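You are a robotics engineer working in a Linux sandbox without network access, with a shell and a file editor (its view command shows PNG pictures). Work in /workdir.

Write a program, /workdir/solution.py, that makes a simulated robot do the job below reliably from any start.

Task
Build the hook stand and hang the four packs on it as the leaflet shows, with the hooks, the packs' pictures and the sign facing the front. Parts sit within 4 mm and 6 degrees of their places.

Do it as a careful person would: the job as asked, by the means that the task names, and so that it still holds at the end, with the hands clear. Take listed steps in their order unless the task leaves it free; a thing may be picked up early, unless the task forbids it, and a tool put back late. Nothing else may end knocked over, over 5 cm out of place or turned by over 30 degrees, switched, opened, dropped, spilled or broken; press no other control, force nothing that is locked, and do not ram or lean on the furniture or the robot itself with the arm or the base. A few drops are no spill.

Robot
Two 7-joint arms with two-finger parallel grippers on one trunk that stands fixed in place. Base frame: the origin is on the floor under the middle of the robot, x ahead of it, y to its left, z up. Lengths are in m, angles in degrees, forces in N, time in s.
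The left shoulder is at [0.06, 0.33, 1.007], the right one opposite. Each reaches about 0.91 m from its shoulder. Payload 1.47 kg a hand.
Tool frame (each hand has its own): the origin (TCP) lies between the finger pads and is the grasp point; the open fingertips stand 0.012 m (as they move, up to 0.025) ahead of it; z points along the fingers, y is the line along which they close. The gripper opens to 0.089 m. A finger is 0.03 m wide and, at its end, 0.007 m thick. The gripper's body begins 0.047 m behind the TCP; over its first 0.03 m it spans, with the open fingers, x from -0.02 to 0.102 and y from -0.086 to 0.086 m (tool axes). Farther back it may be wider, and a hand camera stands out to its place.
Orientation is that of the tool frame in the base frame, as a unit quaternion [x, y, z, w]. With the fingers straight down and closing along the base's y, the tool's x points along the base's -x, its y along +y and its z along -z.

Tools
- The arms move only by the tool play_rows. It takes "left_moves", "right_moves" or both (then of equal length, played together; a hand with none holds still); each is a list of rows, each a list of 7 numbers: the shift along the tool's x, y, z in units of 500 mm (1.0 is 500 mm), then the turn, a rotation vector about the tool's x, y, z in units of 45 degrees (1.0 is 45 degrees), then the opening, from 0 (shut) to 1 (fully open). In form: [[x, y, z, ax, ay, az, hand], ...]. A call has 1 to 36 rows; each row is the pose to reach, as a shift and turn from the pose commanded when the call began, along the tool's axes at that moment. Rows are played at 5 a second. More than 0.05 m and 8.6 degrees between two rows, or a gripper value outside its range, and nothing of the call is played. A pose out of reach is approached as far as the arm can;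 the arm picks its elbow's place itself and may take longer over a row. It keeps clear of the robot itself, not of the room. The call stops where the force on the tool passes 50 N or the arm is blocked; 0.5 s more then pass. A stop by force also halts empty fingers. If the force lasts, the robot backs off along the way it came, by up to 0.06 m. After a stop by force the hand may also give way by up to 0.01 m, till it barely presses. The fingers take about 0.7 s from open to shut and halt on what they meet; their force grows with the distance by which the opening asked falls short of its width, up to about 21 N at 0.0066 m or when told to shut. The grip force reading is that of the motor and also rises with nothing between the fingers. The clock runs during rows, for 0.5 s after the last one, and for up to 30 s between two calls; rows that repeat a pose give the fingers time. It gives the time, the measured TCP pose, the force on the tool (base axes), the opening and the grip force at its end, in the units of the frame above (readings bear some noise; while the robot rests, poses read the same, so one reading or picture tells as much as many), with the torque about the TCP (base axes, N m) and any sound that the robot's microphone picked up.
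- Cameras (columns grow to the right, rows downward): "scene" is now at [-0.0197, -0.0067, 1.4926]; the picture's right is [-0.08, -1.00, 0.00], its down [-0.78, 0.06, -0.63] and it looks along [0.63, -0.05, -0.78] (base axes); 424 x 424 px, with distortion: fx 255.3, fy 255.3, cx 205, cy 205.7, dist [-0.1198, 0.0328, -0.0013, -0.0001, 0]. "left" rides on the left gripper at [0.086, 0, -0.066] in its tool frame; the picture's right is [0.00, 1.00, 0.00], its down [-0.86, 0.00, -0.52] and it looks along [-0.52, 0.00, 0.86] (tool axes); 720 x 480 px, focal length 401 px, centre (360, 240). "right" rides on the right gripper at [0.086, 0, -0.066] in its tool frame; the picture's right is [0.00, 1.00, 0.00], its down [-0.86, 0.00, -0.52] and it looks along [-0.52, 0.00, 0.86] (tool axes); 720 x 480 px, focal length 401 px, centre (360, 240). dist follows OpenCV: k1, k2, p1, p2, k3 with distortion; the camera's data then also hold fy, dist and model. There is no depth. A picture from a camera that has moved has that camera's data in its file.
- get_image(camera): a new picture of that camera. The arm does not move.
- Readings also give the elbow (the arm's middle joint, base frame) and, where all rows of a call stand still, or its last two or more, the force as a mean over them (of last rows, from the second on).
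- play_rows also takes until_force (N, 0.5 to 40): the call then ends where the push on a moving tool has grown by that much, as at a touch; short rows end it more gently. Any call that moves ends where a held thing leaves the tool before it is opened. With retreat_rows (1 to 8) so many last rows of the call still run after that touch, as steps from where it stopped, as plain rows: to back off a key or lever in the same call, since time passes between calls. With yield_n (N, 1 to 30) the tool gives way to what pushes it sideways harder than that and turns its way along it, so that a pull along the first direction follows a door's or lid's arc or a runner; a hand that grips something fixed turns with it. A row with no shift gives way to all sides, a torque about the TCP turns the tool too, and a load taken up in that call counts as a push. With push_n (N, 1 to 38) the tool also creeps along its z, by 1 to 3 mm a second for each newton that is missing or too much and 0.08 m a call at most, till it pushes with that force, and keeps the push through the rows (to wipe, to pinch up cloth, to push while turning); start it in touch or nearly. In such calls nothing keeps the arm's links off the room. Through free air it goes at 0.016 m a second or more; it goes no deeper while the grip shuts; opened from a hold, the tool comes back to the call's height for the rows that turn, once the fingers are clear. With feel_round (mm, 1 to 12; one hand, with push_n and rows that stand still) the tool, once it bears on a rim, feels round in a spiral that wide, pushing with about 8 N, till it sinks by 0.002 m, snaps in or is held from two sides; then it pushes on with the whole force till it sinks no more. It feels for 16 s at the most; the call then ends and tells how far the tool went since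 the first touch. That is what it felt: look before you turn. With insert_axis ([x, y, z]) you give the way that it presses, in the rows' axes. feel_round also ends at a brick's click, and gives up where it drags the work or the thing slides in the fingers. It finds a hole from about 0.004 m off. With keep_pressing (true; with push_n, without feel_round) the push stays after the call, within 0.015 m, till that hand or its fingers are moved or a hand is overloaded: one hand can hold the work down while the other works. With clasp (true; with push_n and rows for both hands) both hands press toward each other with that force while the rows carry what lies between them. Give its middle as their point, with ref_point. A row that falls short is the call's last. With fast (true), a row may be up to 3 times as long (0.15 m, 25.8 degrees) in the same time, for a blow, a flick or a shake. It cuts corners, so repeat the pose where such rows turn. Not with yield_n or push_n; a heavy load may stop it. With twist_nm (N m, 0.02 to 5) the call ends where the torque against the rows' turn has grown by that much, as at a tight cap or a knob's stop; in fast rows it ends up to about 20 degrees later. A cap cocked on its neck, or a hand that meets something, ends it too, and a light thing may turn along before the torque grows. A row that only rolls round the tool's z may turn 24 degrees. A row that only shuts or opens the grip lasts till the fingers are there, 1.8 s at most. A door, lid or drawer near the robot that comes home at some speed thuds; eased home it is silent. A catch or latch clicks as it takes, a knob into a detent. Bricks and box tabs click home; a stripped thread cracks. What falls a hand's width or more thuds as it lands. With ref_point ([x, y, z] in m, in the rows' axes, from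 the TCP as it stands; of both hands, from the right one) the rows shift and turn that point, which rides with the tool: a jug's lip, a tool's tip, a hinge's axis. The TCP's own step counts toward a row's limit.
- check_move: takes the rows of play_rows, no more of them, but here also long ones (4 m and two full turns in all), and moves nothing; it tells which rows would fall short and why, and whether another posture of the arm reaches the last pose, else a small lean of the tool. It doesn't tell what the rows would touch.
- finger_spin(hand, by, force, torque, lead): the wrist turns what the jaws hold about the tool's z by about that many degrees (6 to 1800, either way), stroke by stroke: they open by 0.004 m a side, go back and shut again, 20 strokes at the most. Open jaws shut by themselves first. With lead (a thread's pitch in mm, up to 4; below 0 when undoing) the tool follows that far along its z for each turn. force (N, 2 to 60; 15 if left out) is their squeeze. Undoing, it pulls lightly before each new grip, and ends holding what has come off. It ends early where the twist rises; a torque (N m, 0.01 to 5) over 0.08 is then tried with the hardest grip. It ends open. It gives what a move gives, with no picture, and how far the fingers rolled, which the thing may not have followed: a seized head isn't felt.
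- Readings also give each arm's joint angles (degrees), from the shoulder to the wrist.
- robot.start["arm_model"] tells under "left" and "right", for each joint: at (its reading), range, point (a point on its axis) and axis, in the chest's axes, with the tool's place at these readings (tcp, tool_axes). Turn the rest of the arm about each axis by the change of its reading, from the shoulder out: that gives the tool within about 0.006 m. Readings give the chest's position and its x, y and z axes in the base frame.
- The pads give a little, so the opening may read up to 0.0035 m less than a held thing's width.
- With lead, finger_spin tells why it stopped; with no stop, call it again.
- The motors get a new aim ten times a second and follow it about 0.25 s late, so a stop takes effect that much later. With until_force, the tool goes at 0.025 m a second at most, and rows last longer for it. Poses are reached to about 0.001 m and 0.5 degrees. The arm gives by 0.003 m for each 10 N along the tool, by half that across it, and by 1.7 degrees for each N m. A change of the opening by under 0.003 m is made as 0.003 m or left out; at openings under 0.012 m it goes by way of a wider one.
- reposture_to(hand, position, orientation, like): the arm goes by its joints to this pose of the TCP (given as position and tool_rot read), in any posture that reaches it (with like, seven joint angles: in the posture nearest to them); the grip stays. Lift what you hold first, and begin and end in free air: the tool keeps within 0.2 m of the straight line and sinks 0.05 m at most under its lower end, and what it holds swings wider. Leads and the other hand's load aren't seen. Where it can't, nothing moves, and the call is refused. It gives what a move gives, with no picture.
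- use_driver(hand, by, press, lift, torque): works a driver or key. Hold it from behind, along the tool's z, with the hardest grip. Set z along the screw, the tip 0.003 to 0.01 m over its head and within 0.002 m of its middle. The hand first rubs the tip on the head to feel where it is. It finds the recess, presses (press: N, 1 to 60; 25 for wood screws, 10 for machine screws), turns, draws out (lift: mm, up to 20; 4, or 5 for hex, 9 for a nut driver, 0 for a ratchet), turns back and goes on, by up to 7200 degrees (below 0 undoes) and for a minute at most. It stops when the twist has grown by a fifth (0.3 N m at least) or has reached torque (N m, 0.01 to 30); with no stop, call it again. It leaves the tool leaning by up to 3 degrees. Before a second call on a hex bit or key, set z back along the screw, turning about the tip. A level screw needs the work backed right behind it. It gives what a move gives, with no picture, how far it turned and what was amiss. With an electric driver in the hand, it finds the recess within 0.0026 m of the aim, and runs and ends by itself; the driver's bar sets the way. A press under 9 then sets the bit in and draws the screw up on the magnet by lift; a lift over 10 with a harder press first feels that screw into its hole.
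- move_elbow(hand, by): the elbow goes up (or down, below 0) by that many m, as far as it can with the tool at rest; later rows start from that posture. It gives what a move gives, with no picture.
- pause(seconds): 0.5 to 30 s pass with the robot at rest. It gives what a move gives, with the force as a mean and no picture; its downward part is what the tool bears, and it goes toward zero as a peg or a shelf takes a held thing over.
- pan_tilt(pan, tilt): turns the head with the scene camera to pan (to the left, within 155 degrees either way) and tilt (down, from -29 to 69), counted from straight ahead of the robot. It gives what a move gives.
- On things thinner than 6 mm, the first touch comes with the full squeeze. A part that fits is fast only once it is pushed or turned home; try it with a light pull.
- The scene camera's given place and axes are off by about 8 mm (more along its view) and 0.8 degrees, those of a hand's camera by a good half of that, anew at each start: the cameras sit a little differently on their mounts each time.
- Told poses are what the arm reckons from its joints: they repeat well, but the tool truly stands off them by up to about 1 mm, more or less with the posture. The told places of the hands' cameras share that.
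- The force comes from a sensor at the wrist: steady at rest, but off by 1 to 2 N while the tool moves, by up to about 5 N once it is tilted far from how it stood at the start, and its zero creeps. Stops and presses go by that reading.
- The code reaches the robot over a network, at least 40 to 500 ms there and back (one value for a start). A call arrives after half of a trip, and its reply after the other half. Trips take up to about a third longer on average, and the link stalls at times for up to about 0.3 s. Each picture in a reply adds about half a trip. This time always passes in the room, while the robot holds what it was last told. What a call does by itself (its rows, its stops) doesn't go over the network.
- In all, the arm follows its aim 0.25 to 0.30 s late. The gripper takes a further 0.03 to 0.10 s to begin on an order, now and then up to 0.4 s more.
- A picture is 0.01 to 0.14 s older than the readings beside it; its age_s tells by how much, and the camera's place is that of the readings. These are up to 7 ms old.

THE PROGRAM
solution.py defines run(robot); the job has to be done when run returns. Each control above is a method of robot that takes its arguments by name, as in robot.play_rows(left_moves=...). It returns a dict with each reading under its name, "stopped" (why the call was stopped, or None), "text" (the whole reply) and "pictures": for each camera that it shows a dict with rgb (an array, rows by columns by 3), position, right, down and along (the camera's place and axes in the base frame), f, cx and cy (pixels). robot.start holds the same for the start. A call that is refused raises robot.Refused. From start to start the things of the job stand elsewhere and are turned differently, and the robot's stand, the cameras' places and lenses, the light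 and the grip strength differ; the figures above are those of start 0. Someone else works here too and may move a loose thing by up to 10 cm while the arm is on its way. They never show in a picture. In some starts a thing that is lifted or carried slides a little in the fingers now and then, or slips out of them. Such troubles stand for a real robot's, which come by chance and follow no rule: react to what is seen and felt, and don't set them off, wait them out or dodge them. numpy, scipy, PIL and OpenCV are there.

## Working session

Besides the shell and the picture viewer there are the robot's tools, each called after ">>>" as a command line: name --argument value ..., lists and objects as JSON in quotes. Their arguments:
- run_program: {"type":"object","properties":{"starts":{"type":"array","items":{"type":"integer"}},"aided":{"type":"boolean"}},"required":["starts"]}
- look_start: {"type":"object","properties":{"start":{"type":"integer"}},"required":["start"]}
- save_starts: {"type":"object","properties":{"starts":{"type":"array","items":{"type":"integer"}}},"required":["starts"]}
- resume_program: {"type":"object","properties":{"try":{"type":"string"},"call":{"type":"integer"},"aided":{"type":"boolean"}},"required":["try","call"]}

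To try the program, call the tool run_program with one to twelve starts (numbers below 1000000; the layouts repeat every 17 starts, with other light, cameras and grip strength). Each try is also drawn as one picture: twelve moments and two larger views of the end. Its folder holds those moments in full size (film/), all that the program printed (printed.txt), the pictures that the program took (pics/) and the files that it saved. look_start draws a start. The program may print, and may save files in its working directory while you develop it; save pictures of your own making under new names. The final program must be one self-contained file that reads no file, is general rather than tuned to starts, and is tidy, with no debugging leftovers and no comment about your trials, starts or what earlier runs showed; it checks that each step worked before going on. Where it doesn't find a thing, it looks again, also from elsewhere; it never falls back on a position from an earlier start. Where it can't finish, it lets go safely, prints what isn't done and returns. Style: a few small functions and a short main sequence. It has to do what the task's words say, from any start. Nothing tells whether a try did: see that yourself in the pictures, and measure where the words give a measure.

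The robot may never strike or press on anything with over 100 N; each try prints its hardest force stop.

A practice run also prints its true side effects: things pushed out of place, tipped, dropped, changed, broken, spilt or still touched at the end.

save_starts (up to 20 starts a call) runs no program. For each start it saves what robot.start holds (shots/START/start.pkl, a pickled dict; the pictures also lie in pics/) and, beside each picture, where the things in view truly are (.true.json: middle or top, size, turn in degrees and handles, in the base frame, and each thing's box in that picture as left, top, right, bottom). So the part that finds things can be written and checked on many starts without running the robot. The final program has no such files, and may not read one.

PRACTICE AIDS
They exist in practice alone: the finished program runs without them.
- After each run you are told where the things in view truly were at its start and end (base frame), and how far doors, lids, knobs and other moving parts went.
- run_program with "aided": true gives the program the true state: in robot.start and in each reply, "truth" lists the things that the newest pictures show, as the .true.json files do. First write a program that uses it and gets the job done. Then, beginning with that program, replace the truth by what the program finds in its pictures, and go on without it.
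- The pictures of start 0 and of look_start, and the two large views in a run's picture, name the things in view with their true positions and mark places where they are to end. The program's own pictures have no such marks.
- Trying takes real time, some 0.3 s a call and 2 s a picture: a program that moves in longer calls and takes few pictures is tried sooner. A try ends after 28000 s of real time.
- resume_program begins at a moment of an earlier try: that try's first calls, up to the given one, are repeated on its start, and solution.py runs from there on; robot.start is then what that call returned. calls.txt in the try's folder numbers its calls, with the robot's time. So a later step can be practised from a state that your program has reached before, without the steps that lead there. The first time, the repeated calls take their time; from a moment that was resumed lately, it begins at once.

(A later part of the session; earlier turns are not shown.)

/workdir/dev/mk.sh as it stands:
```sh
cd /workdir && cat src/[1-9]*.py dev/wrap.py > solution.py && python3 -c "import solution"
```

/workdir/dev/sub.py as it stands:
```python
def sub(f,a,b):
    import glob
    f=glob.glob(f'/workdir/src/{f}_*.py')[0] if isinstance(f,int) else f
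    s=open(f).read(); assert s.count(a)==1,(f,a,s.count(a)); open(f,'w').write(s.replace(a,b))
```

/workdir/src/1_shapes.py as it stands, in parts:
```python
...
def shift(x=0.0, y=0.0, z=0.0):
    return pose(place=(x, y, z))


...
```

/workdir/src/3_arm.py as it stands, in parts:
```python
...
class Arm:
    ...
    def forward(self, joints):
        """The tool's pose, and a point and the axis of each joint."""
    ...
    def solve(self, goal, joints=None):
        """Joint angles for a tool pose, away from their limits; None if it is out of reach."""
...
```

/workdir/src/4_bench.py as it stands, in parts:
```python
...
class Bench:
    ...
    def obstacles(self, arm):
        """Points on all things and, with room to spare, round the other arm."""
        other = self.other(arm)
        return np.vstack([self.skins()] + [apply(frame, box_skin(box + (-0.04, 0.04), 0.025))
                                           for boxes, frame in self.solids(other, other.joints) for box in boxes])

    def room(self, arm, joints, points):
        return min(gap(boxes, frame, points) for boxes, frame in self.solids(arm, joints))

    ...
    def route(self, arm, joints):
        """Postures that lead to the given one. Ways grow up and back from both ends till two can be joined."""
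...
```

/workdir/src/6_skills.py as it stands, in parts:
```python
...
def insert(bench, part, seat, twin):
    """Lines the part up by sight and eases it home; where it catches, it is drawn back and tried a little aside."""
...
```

```bash
cd /workdir && cat src/6_skills.py src/7_stand.py
```

```text
# ---------------------------------------------------------------- taking and putting

class Seat:
    """Where a part goes. where() gives the pose in which to let go of it, from its supports as last seen.

    out: the way till it is free of them. raised: how much higher it travels along that way.
    press: how far to push it down beyond. sag: how it settles once let go. All in mm and degrees.
    """

    def __init__(self, where, out, supports=(), hover=25, raised=0, press=2, sag=0, cost=0):
        self.where, self.supports, self.sag, self.cost = where, supports, turn('x', sag), cost
        self.axis, self.raised, self.pressed = np.array(out) / norm(out), shift(z=raised * MM), shift(z=-press * MM)
        self.depth, self.hover = norm(out) * MM, (norm(out) + hover) * MM

    def at(self, out):
        return self.raised @ self.where() @ shift(*self.axis * out)

    def holds(self, part, within):
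        return not part.holder and np.less(part.misfit(self.where() @ self.sag), (within, 2000 * within)).all()


def on_table(where, cost=0):
    return Seat(lambda: where, (0, 0, 15), press=1.5, cost=cost)


def has_hold(arm, grasp):
    return -0.002 < arm.width - grasp.width < 0.003


def reach_for(bench, arm, part, grasp):
    """Shuts the fingers on the part, after a look at whether it is still there."""
    arm.grip(grasp.width + SPARE)
    bench.travel(arm, part.world @ grasp.entry @ shift(z=-STAND_OFF))
    if not refit(part, [arm.look(bench.parts)]):
        raise Trouble(f'the {part.name} is not where it was')
    arm.slide(part.world @ grasp.entry @ shift(z=0.01 - STAND_OFF))
    if arm.slide(part.world @ grasp.entry, until_force=5):
        arm.grip(grasp.width - part.shape.squeeze)
    if not has_hold(arm, grasp):
        arm.grip(grasp.width + SPARE)
        arm.back_off()
        raise Trouble(f'the fingers did not get hold of the {part.name}')


def take(bench, arm, part, grasp):
    reach_for(bench, arm, part, grasp)
    lift, off = part.freed @ inv(part.world), inv(arm.tool) @ part.world @ grasp.entry
    part.pose = shift(off[0, 3], 0, off[2, 3]) @ turn('y', np.degrees(rotvec(off)[1])) @ inv(grasp.tool)
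    part.holder, part.grasp, part.support = arm, grasp, None
    arm.slide(lift @ arm.aim, until_force=10)
    check_hold(part)


def check_hold(part):
    if not has_hold(part.holder, part.grasp):
        raise Trouble(f'the {part.name} has slipped out of the fingers')


def side_view(bench, part, seat):
    """A picture of the held part and the stand by the other hand's camera, in a list; empty if there is none."""
    arm, closing = bench.other(part.holder), part.holder.tool[:3, 1]
    view = None if arm.is_at(arm.rest) else arm.look(bench.parts)
    for distance in (0.34, 0.42, 0.5):
        view = view or bench.inspect(arm, apply(seat.at(seat.depth), part.shape.middle), distance,
                                     lambda sight: abs(sight @ closing) > 0.5)
    if view:
        fit({view: SWAYING, **{known: FIXED for known in bench.parts if bench.base in (known, known.support)}}, [view])
    return [view] if view else []


def line_up(bench, part, seat, helped):
    """Sees where the seat is and how the part sits in the fingers, with the other hand's camera if helped."""
    view = part.holder.look(bench.parts)
    check_hold(part)
    for support in seat.supports:
        if not refit(support, [view]) and support is bench.base and len(view.model_edges(support, view.parts)[0]) > 80:
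            raise Trouble('the base is not where it was')
    if (helped or not track(part, [view])) and not track(part, side_view(bench, part, seat) or [view]):
        raise Trouble(f'the {part.name} has slid too far in the fingers')


def let_go(arm, part, support=None, sag=np.eye(4)):
    part.settle(part.world @ sag, support)
    arm.grip(arm.width + 0.011)
    arm.back_off()


def insert(bench, part, seat, twin):
    """Lines the part up by sight and eases it home; where it catches, it is drawn back and tried a little aside."""
    def tool(where, aside=(0, 0)):
        return where @ shift(*aside) @ twin @ inv(part.pose)

    arm = part.holder
    for count, aside in enumerate(0.8 * MM * np.array([(0, 0), (0, 0), (0, 1), (0, -1), (1, 0), (-1, 0)])):
        helped = count > 0 or part.shape.size > 0.25
        for out in (0.004, 0.002):
            line_up(bench, part, seat, helped)
            arm.slide(tool(seat.at(seat.depth + out), aside), until_force=8)
        home = tool(seat.at(0), aside)
        play({arm: between(arm.aim, home, 0.003) + between(home, tool(seat.pressed @ seat.where(), aside), 0.003)},
             until_force=5)
        check_hold(part)
        track(part, helped and side_view(bench, part, seat) or [arm.look(bench.parts)])
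        if part.misfit(seat.where())[0] < 0.004:
            return
        arm.slide(tool(seat.at(seat.depth + 0.01)), until_force=10)
    raise Trouble(f'the {part.name} does not go home')


def carry(bench, part, plan):
    """Takes the part, unless it is held already, puts it on the plan's seat and sees where it came to rest."""
    _, arm, grasp, seat, twin = plan
    if not part.holder:
        for post in (post for post in bench.posts if post in seat.supports):
            refit(post, list(islice(bench.look_about(arm, apply(post.world, np.array([0, 0, 0.19])), 0.17), 2)))
        take(bench, arm, part, grasp)
    bench.travel(arm, seat.at(seat.hover) @ twin @ inv(part.pose))
    if seat.supports:
        insert(bench, part, seat, twin)
    else:
        if part.shape.size < 0.25:
            track(part, [arm.look(bench.parts)])
        arm.slide(seat.pressed @ seat.where() @ twin @ inv(part.pose), step=0.003, until_force=4)
        check_hold(part)
    let_go(arm, part, bench.base if seat.supports else None, seat.sag)
    if not seat.supports:
        part.settle(seat.where() @ twin)
    if not refit(part, [arm.look(bench.parts)]):
        locate(bench, part)


def free_places(bench, part, rest, keep_out):
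    """Poses in which the part can rest clear of all else on the table, and how clear."""
    points = np.vstack([bench.skins(part, bench.leaflet), *keep_out])[:, :2]
    taken = cKDTree(np.unique(np.round(points / 0.008), axis=0) * 0.008)
    middle = bench.leaflet.pose[:2, 3] - apply(rest, part.shape.middle)[:2]
    places = np.array([shift(*middle + spot) @ turn('z', yaw) @ rest for yaw in range(0, 360, 30)
                       for spot in product(np.arange(-0.58, -0.19, 0.025), np.arange(-0.64, 0.65, 0.04))])
    skin = part.shape.skin[::1 + len(part.shape.skin) // 100]
    skins = skin @ places[:, :3, :3].transpose(0, 2, 1) + places[:, None, :3, 3]
    clear = taken.query(skins[..., :2])[0].min(1) * bench.on_table(skins).all(1)
    return places[clear > 0.04], clear[clear > 0.04]


def relay(bench, part, seat, keep_out=()):
    """A plan to set the part down on the table where one grasp takes it on to its seat."""
    points, home, hover = bench.skins(part), seat.at(0), seat.at(seat.hover)
    for rest in part.shape.rests:
        grasps = [grasp for grasp in part.shape.grasps if hand_fits([rest @ grasp.entry], grasp.width)]
        plans = sorted((Plan(grasp.cost + arm.strain(home @ twin @ grasp.tool), arm, grasp, seat, twin)
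                        for arm, grasp, twin in product(bench.arms, grasps, part.shape.twins)), key=itemgetter(0))
        onward = list(islice((plan for plan in plans if plan.cost < HOPELESS and can_work(
            plan.arm, [hover, home] @ plan.twin @ plan.grasp.tool, plan.grasp.width - 0.004, points)), 60))
        places, clear = free_places(bench, part, rest, keep_out)
        if onward and len(places):
            costs = np.min([plan.cost + plan.arm.strain(places @ plan.grasp.entry) for plan in onward], 0)
            costs += norm(places[:, :3, 3] - part.middle, axis=1) + 8 * np.maximum(0.09 - clear, 0)
            seats = [on_table(places[k], costs[k] - costs.min()) for k in np.argsort(costs)[:500]]
            if plan := bench.plan(part, seats):
                return plan
    raise Trouble(f'no grasp takes the {part.name} toward its place')


def recover(bench, part):
    """Takes stock after a trouble: the part may have been dropped, and it or the base may have been moved."""
    arm = part.holder
    if arm and not has_hold(arm, part.grasp):
        part.settle(part.world)
        arm.back_off()
    elif arm:
        bench.park(bench.other(arm))
        bench.park(arm)
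    for thing in dict.fromkeys((part.support or bench.base, part)):
        if not thing.holder:
            locate(bench, thing)


def persist(bench, part, attempt):
    """Repeats attempt(count) till it tells of success."""
    troubled = False
    for count in range(8):
        try:
            if troubled:
                recover(bench, part)
            if attempt(count):
                return
            troubled = False
        except Trouble as trouble:
            print(f'Trying again: {trouble}.')
            troubled = True
    raise Trouble(f'the {part.name} could not be put in its place')


def place(bench, part, seat):
    def attempt(count):
        within = min(3 + count, 6) * MM
        if not part.holder and part.misfit(seat.at(0))[0] < 0.035:
            part.settle(part.world, bench.base)
        if not seat.holds(part, within):
            direct = not (part.holder and count % 3 == 2) and bench.plan(part, [seat])
            carry(bench, part, direct or relay(bench, part, seat))
        return seat.holds(part, within)

    persist(bench, part, attempt)


# ---------------------------------------------------------------- bringing the base within reach

def heading(direction):
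    return turn('z', np.degrees(np.arctan2(direction[1], direction[0])))


def towed(start, x, goal):
    """The base's poses while its socket at x is drawn straight to the goal and its other end trails."""
    socket, tail = np.array([x, 0.03, 0]), np.array([-x, 0, 0])
    way = [start]
    for point in np.linspace(apply(start, socket), (*goal[:2], TABLE), 9)[1:]:
        way.append(shift(*point) @ heading(point - apply(way[-1], tail)) @ heading(socket - tail).T @ shift(*-socket))
    return way


def outer_reaches(bench):
    """For the stand's outer posts, hooks and packs: the arm that brings each, and its choice of tool poses."""
    kinds = ((bench.posts[0], 135, 30, 60), (bench.hooks[0], 99, 30, 220), (bench.packs[0], 99, -40, 90))
    return [(bench.nearer(part.middle), shift(side * x * MM, y * MM, z * MM)
             @ [grasp.tool for grasp in part.shape.grasps if not grasp.cost])
            for part, x, y, z in kinds for side in (1, -1)]


def remoteness(reaches, where):
    """How hard it is to build on the base there, or a little farther off."""
    return sum(arm.strain(shift(x=0.02) @ where @ tools).min() ** 2 for arm, tools in reaches)


def tow_grasp(bench, x, way, points):
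    options = [(arm.strain(way[0] @ grasp.tool) + arm.strain(way[-1] @ grasp.tool), arm, grasp)
               for arm, grasp in product(bench.arms, BASE.grasps)
               if grasp.tool[0, 3] * x > 0 and grasp.tool[2, 2] < -0.6 and not grasp.cost]
    for _, arm, grasp in sorted(options, key=itemgetter(0))[:12]:
        if all(can_work(arm, way[::step] @ grasp.tool, grasp.width, points) for step in (2, -2)):
            return arm, grasp
    return None


def tow_plans(start):
    """Ways to walk the base to other places by one socket after the other; each leg is a socket's x and a way."""
    for back, aside, yaw, x in product(np.arange(0, 0.26, 0.03), np.arange(-0.12, 0.13, 0.04),
                                       (0, 20, -20, 40, -40), (0.135, -0.135)):
        goal = shift(-back, aside) @ start @ turn('z', yaw)
        first, second = apply(goal, np.array([(x, 0.03, 0), (-x, 0.03, 0)]))
        halfway = (first + apply(start, np.array([x, 0.03, 0]))) / 2
        for targets in ([first], [first, second], [halfway, second, first]):
            legs = []
            for socket, target in zip((x, -x, x), targets):
                legs.append((socket, towed(legs[-1][1][-1] if legs else start, socket, target)))
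            yield legs


def in_the_way(part, legs, margin):
    points = apply(part.pose, part.shape.skin[::5]) * (1, 1, 0) + (0, 0, TABLE)
    gaps = [box_distance(BASE.boxes[:1], apply(inv(where), points)).min() for _, way in legs for where in way[::2]]
    return min(gaps) < min(0.02, gaps[0] - 0.003) or gaps[-1] < margin


def plan_towing(bench):
    """The legs that bring the base within reach with least ado, and the things to be set aside for them."""
    reaches = outer_reaches(bench)
    best = remoteness(reaches, bench.base.pose) - 0.3, [], []
    plans = [(remoteness(reaches, legs[-1][1][-1]) + sum(0.15 + apart(way[0], way[-1])[0] for _, way in legs), legs)
             for legs in (tow_plans(bench.base.pose) if best[0] > 0.2 else ())]
    for cost, legs in sorted(plans, key=itemgetter(0)):
        if cost >= best[0]:
            break
        if bench.on_table(apply(legs[-1][1][-1], BASE.skin)).all() and not in_the_way(bench.board, legs, 0.03):
            things = [part for part in (bench.sign, bench.bar, *bench.packs) if in_the_way(part, legs, 0.04)]
            points = bench.skins(bench.base, *things)
            if cost + 0.4 * len(things) < best[0] and all(tow_grasp(bench, *leg, points) for leg in legs):
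                best = cost + 0.4 * len(things), legs, things
    return best[1:]


def tow(bench, x, goal):
    base = bench.base
    hold = tow_grasp(bench, x, towed(base.pose, x, goal), bench.skins(base))
    if not hold:
        raise Trouble('no hand gets at the socket')
    arm, grasp = hold
    reach_for(bench, arm, base, grasp)
    held = inv(base.pose) @ arm.aim
    way = towed(base.pose, x, goal) @ held
    play({arm: [tool for a, b in zip(way, way[1:]) for tool in between(a, b, 0.01)][:36]}, until_force=25)
    reached = arm.tool @ inv(held)
    base.pose = shift(*reached[:2, 3], TABLE) @ heading(reached[:3, 0])
    let_go(arm, base)
    locate(bench, base)


def set_aside(bench, part, legs):
    swept = [apply(where, BASE.skin) for _, way in legs for where in way[::2]]

    def attempt(_):
        if part.holder or in_the_way(part, legs, 0.03):
            carry(bench, part, relay(bench, part, on_table(legs[-1][1][-1] @ shift(0, 0.03, 0.2)), swept))
        return not in_the_way(part, legs, 0.03)

    persist(bench, part, attempt)


def bring_base(bench):
    """Draws the base nearer if the arms could not build on it where it is."""
    def attempt(count):
        legs, things = plan_towing(bench)
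        for part in things:
            set_aside(bench, part, legs)
        for x, way in legs:
            tow(bench, x, apply(way[-1], np.array([x, 0.03, 0])))
        return not legs or count > 2

    persist(bench, bench.base, attempt)


# ---------------------------------------------------------------- the job

def in_socket(bench, x):
    return Seat(lambda: bench.base.pose @ shift(x, 0.03, 0.008), (0, 0, 42), [bench.base])


def on_pins(bench, height):
    def where():
        a, b = sorted((apply(post.pose, np.array([0, 0, 0.2])) for post in bench.posts), key=itemgetter(0))
        return bench.base.pose @ shift(*(a + b)[:2] / 2, height * MM) @ heading(b - a)
    return Seat(where, (0, 0, 210 - height), bench.posts, hover=35)


def on_bar(bench, x):
    def where():
        bar = max(bench.bar.pose @ BAR.twins, key=lambda bar: bar[0, 0])
        return bench.base.pose @ shift(*apply(bar, np.array([x, 0, 21]) * MM)) @ heading(bar[:3, 0])
    return Seat(where, (0, 0, 20), [bench.base, bench.bar], sag=2.7)


def on_hook(bench, hook):
    def where():
        x, _, z = apply(hook.pose, ROD.mean(0) * MM)
        return bench.base.pose @ shift(x, -0.007, z - 0.089)
    return Seat(where, (0, -33, 1.3), [bench.base, hook], raised=3.5, press=0.5)


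def build(bench, parts, seats):
    """One step of the leaflet: each part to its seat, the handiest first."""
    todo = dict(zip(parts, seats))
    while todo:
        plans = {part: bench.plan(part, [seat]) for part, seat in todo.items()}
        part = min(plans, key=lambda part: plans[part].cost if plans[part] else np.inf)
        place(bench, part, todo.pop(part))
        bench.todo.remove(part)


def stand_clear(bench):
    """Sets down whatever is still held and takes the hands away."""
    for arm in sorted(bench.arms, key=lambda arm: not bench.load(arm)):
        for part in bench.load(arm):
            with suppress(Trouble):
                carry(bench, part, relay(bench, part, on_table(part.world)))
    for arm in bench.arms:
        with suppress(Trouble):
            bench.park(arm)


def run(robot):
    bench = Bench(robot)
    try:
        survey(bench)
        packs = read_leaflet(bench)
        bring_base(bench)
        build(bench, bench.posts, [in_socket(bench, x) for x in (0.135, -0.135)])
        build(bench, [bench.bar], [on_pins(bench, 168)])
        build(bench, bench.hooks, [on_bar(bench, x) for x in SEATS])
        build(bench, packs, [on_hook(bench, hook) for hook in bench.hooks])
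        build(bench, [bench.sign], [on_pins(bench, 190)])
    except (Trouble, robot.Refused) as trouble:
        print(f'Stopped: {trouble}. Not done: {", ".join(part.name for part in bench.todo)}.')
    stand_clear(bench)
```

```bash
cd /workdir && cat dev/wrap.py dev/dry.py dev/dry.sh dev/res.sh dev/tl.sh dev/sub.py dev/x.sh dev/off.py dev/ov.py
```

```text
# ======== dev logging
import pickle, time, traceback
np.set_printoptions(suppress=True, linewidth=200, precision=1)
TRUTH = []; NCALL = [0]; B = []
_N = dict(base='stand base', board='parts board', cross='cross bar', sign='offer sign', red='hair tie pack', green='dental floss pack', yellow='plaster pack', purple='lip balm pack', leaflet='leaflet', post='stand post', hook='display hook')
def terr(p):
    c = [t for t in TRUTH if t['name'] == _N.get(p.name.split()[0])]
    if not c or p.pose is None: return ''
    t = min(c, key=lambda t: norm(p.middle - t['centre'])); W = p.world; n = 360 / len(p.shape.twins)
    return 'err %s yaw %.1f tilt %.1f/%s' % ((p.middle - t['centre']) * 1000, (np.degrees(np.arctan2(W[1, 0], W[0, 0])) - t['yaw'] + n / 2) % n - n / 2, np.degrees(np.arccos(min(W[2, 2], 1))), t['tilt'])
def six(T): return '%s%s' % (T[:3, 3] * 1000, np.degrees(rotvec(T)))
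def overlay(v, parts, s=2):
    im = cv2.resize(np.uint8(v.image)[..., ::-1], None, fx=s, fy=s, interpolation=cv2.INTER_CUBIC)
    for p in parts:
        if p.pose is None: continue
        for u in v.pixels(v.model_edges(p, v.parts)[0]): cv2.circle(im, tuple(int(round(a)) for a in (u + .5) * s - .5), 1, (0, 255, 0), -1)
    return im[::-1, ::-1]
class Spy:
    def __init__(s, robot): s.r = robot; s.start = dict(robot.start); s.start['pictures'] = dict(s.start.get('pictures') or {}); [s.start['pictures'].update(robot.get_image(camera=c)['pictures']) for c in ('left', 'right') if c not in s.start['pictures']]; s.Refused = robot.Refused; s.pending = None
    def flush(s):
        if s.pending:
            v, n = s.pending; s.pending = None
            cv2.imwrite(f'ov{n:03d}.jpg', overlay(v, v.parts))
    def __getattr__(s, name):
        def call(**kw):
            s.flush()
            try: r = getattr(s.r, name)(**kw)
            except s.Refused as e: print('  REFUSED', name, e); raise
            NCALL[0] += 1
            if name == 'get_image': TRUTH[:] = r.get('truth', []); s.picture = r
            if name in ('play_rows', 'reposture_to'):
                side = kw.get('hand') or ('left' if 'left_moves' in kw else 'right')
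                opt = {k: v for k, v in kw.items() if k in ('until_force', 'push_n', 'feel_round', 'yield_n')}
                if r['stopped'] or opt or r.get('sound') or r.get('sounds'):
                    print(f'  #{NCALL[0]} {name} {side} {opt} f', np.array(r[side + '_wrist_force']), 'w %.1f' % (r[side + '_grip_width'] * 1000), 'T', np.array(r[side + '_ft_torque']) * 100, (r['stopped'] or '')[:90], {k: v for k, v in r.items() if k not in s.start and k != 'truth' and 'allow' not in k and 'stopped' not in k} or '')
            return r
        return call
_look = Arm.look
def look(self, parts):
    v = _look(self, parts); v.n = NCALL[0]; self.robot.pending = v, v.n
    pickle.dump(dict(side=self.side, picture=self.robot.picture['pictures'][self.side], truth=list(TRUTH), width=self.width, mount=self.mount, told_mount=self.told_mount, grey=getattr(self, 'grey', None),
                     parts=[(p.name, p.pose, p.holder and p.holder.side, p.support and p.support.name) for p in parts]), open(f'v{v.n:03d}.pkl', 'wb'))
    return v
Arm.look = look
_init = Bench.__init__
def init(self, robot): _init(self, robot); B.append(self)
Bench.__init__ = init
_reach = reach_for
def reach_for(bench, arm, part, g):
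    T = part.world @ g.entry
    print(f'#{NCALL[0]} PLAN', part.name, arm.side, 'w %.0f' % (g.width * 1000), 'at', g.tool[:3, 3] * 1000, 'tilt %.0f' % np.degrees(np.arcsin(T[2, 0])), 'cam', g.tool[:3, 0], 'cost %.1f' % g.cost, 'cpu %.0f' % time.process_time())
    return _reach(bench, arm, part, g)
_refit = refit
def refit(p, views, *a, **k):
    o = p.world; ok = _refit(p, views, *a, **k)
    print(f'  v{views[-1].n} fit', p.name + '*' * bool(p.holder), 'moved', six(inv(o) @ p.world), 'agree %.2f' % agreement(p, views), terr(p), '' if ok else 'UNSEEN')
    return ok
_track = track
def track(p, views):
    o = p.world; ok = _track(p, views)
    print(f'  v{views[-1].n} track', p.name + '*' * (views[0].arm is not p.holder), 'moved', six(inv(o) @ p.world), 'agree %.2f' % agreement(p, views), terr(p), '' if ok else 'UNSEEN', six(views[0].mount) if views[0].arm is not p.holder else '')
    return ok
_locate = locate
def locate(b, p):
    o = p.world; print(f'#{NCALL[0]} LOCATE', p.name); _locate(b, p); print(f'  #{NCALL[0]} located, moved', six(inv(o) @ p.world), terr(p))
_best_fit = best_fit
def best_fit(p, views, slack, starts, share=0):
    r = _best_fit(p, views, slack, starts, share)
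    if share and NCALL[0] > 32: print(f'  v{views[-1].n} best', p.name, len(views), '%.2f' % r, p.middle * 1000, terr(p), 'cpu %.0f' % time.process_time())
    return r
_plan_towing = plan_towing
def plan_towing(b):
    legs, things = _plan_towing(b)
    print('TOW %.2f' % remoteness(outer_reaches(b), b.base.pose), [(x, *np.rint(way[-1][:2, 3] * 1000).tolist(), round(np.degrees(np.arctan2(way[-1][1, 0], way[-1][0, 0])))) for x, way in legs], [p.name for p in things])
    return legs, things
_misfit = Part.misfit
def misfit(self, where):
    r = _misfit(self, where)
    if r[0] < .035: print('  misfit', self.name, '%.1f %.1fdeg' % (r[0] * 1000, r[1]), (inv(where) @ self.world)[:3, 3] * 1000)
    return r
Part.misfit = misfit
def report(robot):
    robot.pan_tilt(pan=0, tilt=45); T = robot.get_image(camera='scene').get('truth')
    if not T: return
    get = lambda n: [t for t in T if t['name'] == n]
    b = get('stand base')[0]; posts = get('stand post'); Bp = shift(*b['centre'][:2], TABLE) @ turn('z', b['yaw'])
    if len(posts) == 2:
        d = np.subtract(posts[0]['centre'], posts[1]['centre']); d *= np.sign(d @ Bp[:3, 0])
        if abs(norm(d) - .27) < .005: Bp = shift(*b['centre'][:2], TABLE) @ heading(d)
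    want = [('stand post', (x, 30, 109), 90) for x in (-135, 135)] + [('cross bar', (0, 30, 181), 180)] + [('display hook', (x, -.5, 180.5), 360) for x in SEATS] + [(_N[c], (x, -8, 136), 360) for c, x in zip(('red', 'green', 'yellow', 'purple'), SEATS)] + [('offer sign', (0, 30, 219), 360)]
    out = []; good = True
    for n, w, m in want:
        if not get(n): out.append(n + ' ?'); good = False; continue
        t = min(get(n), key=lambda t: norm(apply(inv(Bp), np.array(t['centre'])) * 1000 - w)); e = apply(inv(Bp), np.array(t['centre'])) * 1000 - w; y = (t['yaw'] - b['yaw'] + m / 2) % m - m / 2
        good &= norm(e) < 4 and np.hypot(y, t['tilt']) < 6
        out.append('%s %.0f,%.0f,%.0f/%.0f/%d' % (n.split()[-1], *e + 0., y, t['tilt']))
    print('RESULT', 'OK' if good else 'BAD', ' '.join(out).replace('-0', '0'))
def restore(bench, run, n):
    import glob
    A = {a.side: a for a in bench.arms}; P = {p.name: p for p in bench.parts}
    for f in sorted(glob.glob(f'/workdir/runs/{run}*/v*.pkl')):
        if int(f[-7:-4]) > n: break
        D = pickle.load(open(f, 'rb')); a = A[D['side']]; a.mount, a.told_mount, a.grey = D['mount'], D['told_mount'], D['grey']
    for name, T, h, s in D['parts']:
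        P[name].pose, P[name].holder, P[name].support = T, A.get(h), P.get(s)
    for a in bench.arms:
        a.opening = a.width
        for p in bench.load(a):
            p.grasp = min(p.shape.grasps, key=lambda g: norm(g.tool @ p.pose - np.eye(4))); a.opening = max(0, p.grasp.width - p.shape.squeeze)
    NCALL[0] = n + 1
_run = run
def run(robot):
    spy = Spy(robot); t = time.time()
    try: _run(spy)
    except Exception: print(traceback.format_exc())
    spy.flush(); report(robot)
    print('END calls', NCALL[0], 'real %.0f cpu %.0f' % (time.time() - t, time.process_time())); print(' ' * 3000)
import pickle,sys,time,glob,os
exec(''.join(open(f).read() for f in sorted(glob.glob('/workdir/src/[1-9]*.py'))))
np.set_printoptions(suppress=True,precision=0,linewidth=200)
N={'base':'stand base','board':'parts board','cross bar':'cross bar','sign':'offer sign','red pack':'hair tie pack','green pack':'dental floss pack','yellow pack':'plaster pack','purple pack':'lip balm pack','leaflet':'leaflet'}
def truth(i):
    if i<9:
        T={t['name']:t for r in pickle.load(open(f'/workdir/runs/007_start{i}/survey.pkl','rb')) for t in r['truth']}
    else:
        d=[d for d in sorted(glob.glob(f'/workdir/runs/*_start{i}')) if glob.glob(d+'/v0*.pkl')][0]
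        T={t['name']:t for f in sorted(glob.glob(d+'/v*.pkl'))[:10] for t in pickle.load(open(f,'rb'))['truth']}
    return {k:shift(*T[v]['centre'][:2],TABLE)@turn('z',T[v]['yaw']) for k,v in N.items()}
class R: Refused=ValueError
LOG=[]
def swing(s,q): s.joints=q; s.tool=s.aim=s.forward(q)[0]; LOG.append('.')
Arm.swing=swing
def play(goals,**o):
    for a,g in goals.items():
        q=a.solve(g[-1],a.joints)
        if q is None: LOG.append('UNREACH')
        else: a.joints=q
        a.tool=a.aim=g[-1]; a.width=max(a.opening,W[0])
    return True
W=[0]
Arm.look=lambda s,p:type('V',(),dict(camera=s.tool@s.mount))
refit=track=locate=lambda *a,**k:True; fit=lambda *a:0; search=lambda *a,**k:1; six=terr=lambda *a:''
_reach=reach_for
def reach_for(b,a,p,g):
    W[0]=g.width; T=p.world@g.entry; LOG.append(' %s:%s%.0f'%(p.name.split()[0][:4],a.side[0],np.degrees(np.arccos(min(-T[2,2],1))))+('@%.0f'%(g.tool[0,3]*1000) if p.shape in(BAR,SIGN) else '')); _reach(b,a,p,g)
_sv=side_view
def side_view(*a):
    r=_sv(*a); LOG.append('s' if r else 'NOSIDE'); return r
_pt=plan_towing
def plan_towing(b):
    l,t=_pt(b); LOG.append(' TOW%.1f'%remoteness(outer_reaches(b),b.base.pose)); return l,t
_route=Bench.route
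def route(b,a,q):
    try: return _route(b,a,q)
    except Trouble:
        P=b.obstacles(a); _p('NOWAY',np.degrees(a.joints),np.degrees(q),a.tool[:3,3]*1000,a.forward(q)[0][:3,3]*1000,[[round(gap(*s,P)*1000) for s in b.solids(a,j)] for j in (a.joints,q)]); raise
Bench.route=route
def survey(b):
    B[:]=[b]
    for p in b.parts: p.pose=TR.get(p.name)
    for p,T in zip(b.posts+b.hooks,[shift(x,.06,.012) for x in(.045,-.045)]+[shift(x,-.015,.05)@turn('x',2) for x in(.072,.024,-.024,-.072)]): p.pose,p.support=T,b.board
    B.append(outer_reaches(b))
read_leaflet=lambda b:[b.packs[k] for k in(0,2,1,3)]
B=[]; _p=print
def print(*a):
    if 'rying' in a[0] and os.environ.get('STOP','1')=='1': raise ValueError(a[0])
    if 'TOWED' not in a[0]: _p(*a)
def draw(b,i):
    im=np.full((300,560,3),235,'u1'); L=b.leaflet.pose[:3,3]; px=lambda P:np.int32(np.c_[280-(P[:,1]-L[1])*400,290-(P[:,0]-.3)*400])
    cv2.polylines(im,[px(np.array([(L[0]-.61,L[1]-.7),(L[0]-.61,L[1]+.7)])),px(np.array([(L[0],L[1]-.31),(L[0]-.12,L[1]-.31),(L[0]-.12,L[1]+.31),(L[0],L[1]+.31)]))],False,(0,0,0))
    for a in b.arms: cv2.circle(im,tuple(map(int,px(a.points[:1])[0])),int(.68*400),(200,200,200))
    C=dict(base=(160,130,0),board=(70,130,200),cross=(0,0,0),sign=(0,180,255),red=(0,0,255),green=(0,160,0),yellow=(0,220,220),purple=(200,0,140),post=(90,90,90),hook=(90,90,90))
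    for p in b.parts[:-1]:
        c=C[p.name.split()[0]]
        for u in px(apply(p.world,p.shape.skin)): cv2.circle(im,tuple(map(int,u)),1,c,-1)
    for p in [p for p in b.parts[:-1] if p.name in TR]: cv2.polylines(im,[cv2.convexHull(px(apply(TR[p.name],p.shape.skin)))],True,C[p.name.split()[0]])
    cv2.putText(im,str(i),(5,20),0,.7,(0,0,0),2); cv2.imwrite(f'/workdir/tmp/dry{i}.png',im)
if __name__=='__main__':
  for i in map(int,sys.argv[1:]):
    r=R(); r.start=pickle.load(open(f'/workdir/shots/{i}/start.pkl','rb')); TR=truth(i); t=time.time(); LOG.clear()
    try: run(r)
    except Exception as e: LOG.append(' FAIL '+repr(e))
    _p(i,''.join(LOG),'%.0fs'%(time.time()-t),'remote %.3f'%remoteness(B[1],B[0].base.pose),flush=True)
    draw(B[0],i)
cd /workdir; rm -f tmp/a.png tmp/dd*; echo "$@" | tr ' ' '\n' | OMP_NUM_THREADS=1 xargs -P2 -I{} sh -c 'python3 dev/dry.py {} > tmp/dd{} 2>&1'
for i in "$@"; do cat tmp/dd$i; done
python3 -c "
import cv2,sys,numpy as np
T=[cv2.imread(f'tmp/dry{i}.png') for i in sys.argv[1:]]; w=2 if len(T)<5 else 3
while len(T)%w: T.append(T[0]*0)
cv2.imwrite('tmp/a.png',np.vstack([np.hstack(T[i:i+w]) for i in range(0,len(T),w)]))" "$@"
cd /workdir; for d in runs/$1*; do echo "== $d"; grep -h 'rying\|RESULT\|^END\|Trouble\|Error\|REFUSED\|^TOW \|not done\|Not done' $d/printed.txt | grep -v raise | cut -c1-250; done
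# tail of log before traceback: tl.sh run n
cd /workdir; echo "== $1"; grep -v '^ *$' runs/$1/printed.txt | sed '/^Traceback/,$d' | tail -${2:-10} | sed 's/play_rows //; s/until_force/uf/; s/  */ /g' | cut -c1-${3:-170}
def sub(f,a,b):
    import glob
    f=glob.glob(f'/workdir/src/{f}_*.py')[0] if isinstance(f,int) else f
    s=open(f).read(); assert s.count(a)==1,(f,a,s.count(a)); open(f,'w').write(s.replace(a,b))
# x.sh file : solution = src + wrap + experiment (defines _run)
cd /workdir && cat src/[1-9]*.py dev/wrap.py $1 > solution.py && python3 -c "import solution"
import pickle,sys,time,re,glob
sys.path.insert(0,'/workdir')
import solution as S
from solution import *
class R: pass
def state(run,n):
    d=glob.glob(f'/workdir/runs/{run}*')[0]; i=int(re.search(r'start(\d+)',d).group(1))
    r=R(); r.start=pickle.load(open(f'/workdir/shots/{i%17}/start.pkl','rb')); b=Bench(r)
    return b,view(b,run,n)
def view(b,run,n,poses=True):
    d=glob.glob(f'/workdir/runs/{run}*')[0]
    D=pickle.load(open(f'{d}/v{n:03d}.pkl','rb')); A={a.side:a for a in b.arms}; P={p.name:p for p in b.parts}
    a=A[D['side']]; a.width,a.mount,a.told_mount,a.grey=D['width'],D['mount'],D['told_mount'],D['grey']
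    if poses:
        for name,T,h,s in D['parts']: P[name].pose,P[name].holder,P[name].support=T,A.get(h),P.get(s)
    v=View(a,D['picture'],b.parts); a.tool=a.aim=v.tool; v.n=n; S.TRUTH[:]=D['truth']; q=a.solve(a.tool)
    if q is not None: a.joints=q
    return v
import cv2,sys,glob,numpy as np,os
# usage: run n[:cx,cy] ...   (crop centre in 720x480 upright coords -> 2x crop)
if os.path.exists('/workdir/tmp/a.png'): os.remove('/workdir/tmp/a.png')
d=glob.glob(f'/workdir/runs/{sys.argv[1]}*')[0]; T=[]
for a in sys.argv[2:]:
    n,*c=a.split(':'); im=cv2.imread(f'{d}/ov{int(n):03d}.jpg')
    if c: x,y=[int(v)*2 for v in c[0].split(',')]; im=cv2.copyMakeBorder(im,200,200,300,300,0)[y:y+400,x:x+600]
    else: im=cv2.resize(im,(600,400),interpolation=cv2.INTER_AREA)
    im=im.copy(); cv2.putText(im,n,(5,390),0,.6,(0,0,255),2); T.append(im)
w=min(len(T),2 if len(T)<=4 else 3)
while len(T)%w: T.append(T[0]*0)
cv2.imwrite('/workdir/tmp/a.png',np.vstack([np.hstack(T[i:i+w]) for i in range(0,len(T),w)]))
```

```bash
cd /workdir && cat > tmp/e.py <<'EOF'
import sys; sys.path.insert(0,'/workdir/dev')
from sub import sub
sub(4,'''    def is_clear(self, arm, start, end, points):
        """Whether a swing keeps well off all things, or is nearer only while it leaves or nears a tighter end."""
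''','''    def is_clear(self, arm, points, margin, start, end):
        """Whether a swing keeps the margin from the points, or is nearer only while it leaves or nears a tight end."""
''')
sub(4,'''            if room < min(0.025, first''','''            if room < min(margin, first''')
sub(4,'''    def route(self, arm, joints):
        """Postures that lead to the given one. Ways grow up and back from both ends till two can be joined."""
        points, random = self.obstacles(arm), np.random.default_rng(0)
        outs, ins = [[arm.joints]], [[joints]]
        for count in range(300):
            if self.is_clear(arm, outs[-1][-1], ins[-1][-1], points):
                path = outs[-1] + ins[-1][::-1]
                for k in range(len(path) - 2, 0, -1):
                    if self.is_clear(arm, path[k - 1], path[k + 1], points):
                        del path[k]
                return path[1:]
            for ways in (outs, ins):
                way = ways[-1 if count < 4 else random.integers(len(ways))]
                step = shift(*random.normal((-0.01, 0, 0.05), min(0.004 * count, 0.05)))
                via = arm.solve(step @ arm.forward(way[-1])[0], way[-1])
                if via is not None and self.room(arm, via, points) > 0.015 and self.is_clear(arm, way[-1], via, points):
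                    ways.append(way + [via])
''','''    def route(self, arm, joints):
        """Postures that lead to the given one. Ways grow up and back from both ends till two can be joined."""
        points, random = self.obstacles(arm), np.random.default_rng(0)
        outs, ins = [[arm.joints]], [[joints]]
        for count in range(300):
            margin = np.interp(count, (40, 150), (0.025, 0.012))
            is_clear = partial(self.is_clear, arm, points, margin)
            if is_clear(outs[-1][-1], ins[-1][-1]):
                path = outs[-1] + ins[-1][::-1]
                for k in range(len(path) - 2, 0, -1):
                    if is_clear(path[k - 1], path[k + 1]):
                        del path[k]
                return path[1:]
            for ways in (outs, ins):
                way = ways[-1 if count < 4 else random.integers(len(ways))]
                step = shift(*random.normal((-0.01, 0, 0.05), min(0.004 * count, 0.05)))
                via = arm.solve(step @ arm.forward(way[-1])[0], way[-1])
                if via is not None and self.room(arm, via, points) > 0.6 * margin and is_clear(way[-1], via):
                    ways.append(way + [via])
''')
sub(1,'import cached_property, lru_cache','import cached_property, lru_cache, partial')
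EOF
python3 tmp/e.py && sh dev/mk.sh && time sh dev/dry.sh 3 9 10 11 12 13 14 15 16
```

```text
NOWAY [ -16.   57.   33.   53.  -20.   74. -162.] [31. 53.  0. 48.  0. 80.  6.] [ 759. -310.  872.] [653.  27. 909.] [[39, 50, 50, 48], [18, 50, 50, 16]]
3  TOW50.9 sign:l0@-0.... cros:l0@-0...... base:l0. TOW0.2 post:l30.... post:l30........ cros:l0@-0....sss hook:l10..... hook:l10.... hook:l20..... hook:l20.... red:r0...... yell:r10........ gree:r8... FAIL ValueError('Stopped: Trying again: the right arm has no clear way.. Not done: green pack, purple pack, sign.') 144s remote 0.241
9  TOW0.1 post:l0.... post:l10........ cros:l10@-108.....sss hook:l2....... hook:l2...... hook:l2..... hook:l10...... red:r0.... gree:r0..... purp:r0..... yell:l20............. sign:l0@-0.......sss.. 59s remote 0.092
10  TOW50.3 base:r30.. base:l0.. TOW0.4 post:l10.... post:l10........ cros:l8@-0.......sss hook:l2....... hook:l2.... hook:l2...... hook:l10...... red:r0..... yell:r10...... gree:r0.... purp:r0.... purp:l0........... sign:l0@-0......sss.. 93s remote 0.384
11  TOW21.3 cros:l0@-0... base:l0... TOW0.3 post:l10...... post:l20........ cros:l10@-3......sss hook:l2....... hook:l2..... hook:l10...... hook:l20.... purp:r0...... red:r0..... yell:r0...... gree:r0........... sign:r0@-0......sss.. 50s remote 0.312
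12  TOW100.6 sign:l0@-0..... cros:r0@-0..... base:l0.. TOW1.1 base:r20.. TOW0.5 post:l20.... post:l20.... cros:r0@-0......sss hook:l2.... hook:l2..... hook:l10..... hook:l20..... yell:r10...... gree:r10....... FAIL ValueError('Stopped: Trying again: no grasp takes the red pack toward its place.. Not done: red pack, purple pack, sign.') 192s remote 0.508
13  TOW147.6 sign:r0@-0..... cros:r0@-0...... base:r20... base:r30.. base:r0.. TOW0.8 base:l0.... TOW0.2 post:l10.... post:l20..... cros:r0@-0......sss hook:l2..... hook:l2...... hook:l10..... hook:l10..... gree:r0..... red:r0...... yell:r0...... purp:r10............ sign:r0@-0.......sss.. 58s remote 0.213
14  TOW50.3 cros:r0@-0..... base:l0.. TOW0.5 post:l0.... post:l20........ cros:l10@-3.....sss hook:l2...... hook:l2..... hook:l10..... hook:l20.... red:r0... gree:r0.... yell:r10... purp:r20...... sign:l10@-1......sss.. 45s remote 0.507
15  TOW119.0 sign:l0@-0... cros:l0@-0..... base:l10... base:l10. TOW0.0 post:l10..... post:l10........ cros:l0@-0.....sss hook:l2...... hook:l2.... hook:l2...... hook:l2..... red:r0... yell:r0.... gree:r10.... purp:r10... sign:l0@-0......sss.. 56s remote 0.045
16  TOW51.4 cros:l0@-0... base:l10. TOW0.5 post:l30.... post:l30........ cros:l10@-3......sss hook:l2...... hook:l2..... hook:l10.... hook:l10..... yell:l20... gree:r20.... purp:r20...... red:r10...... sign:l10@-1.......sss.. 47s remote 0.547
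real	6m39.024s
user	12m29.301s
sys	0m4.826s
```

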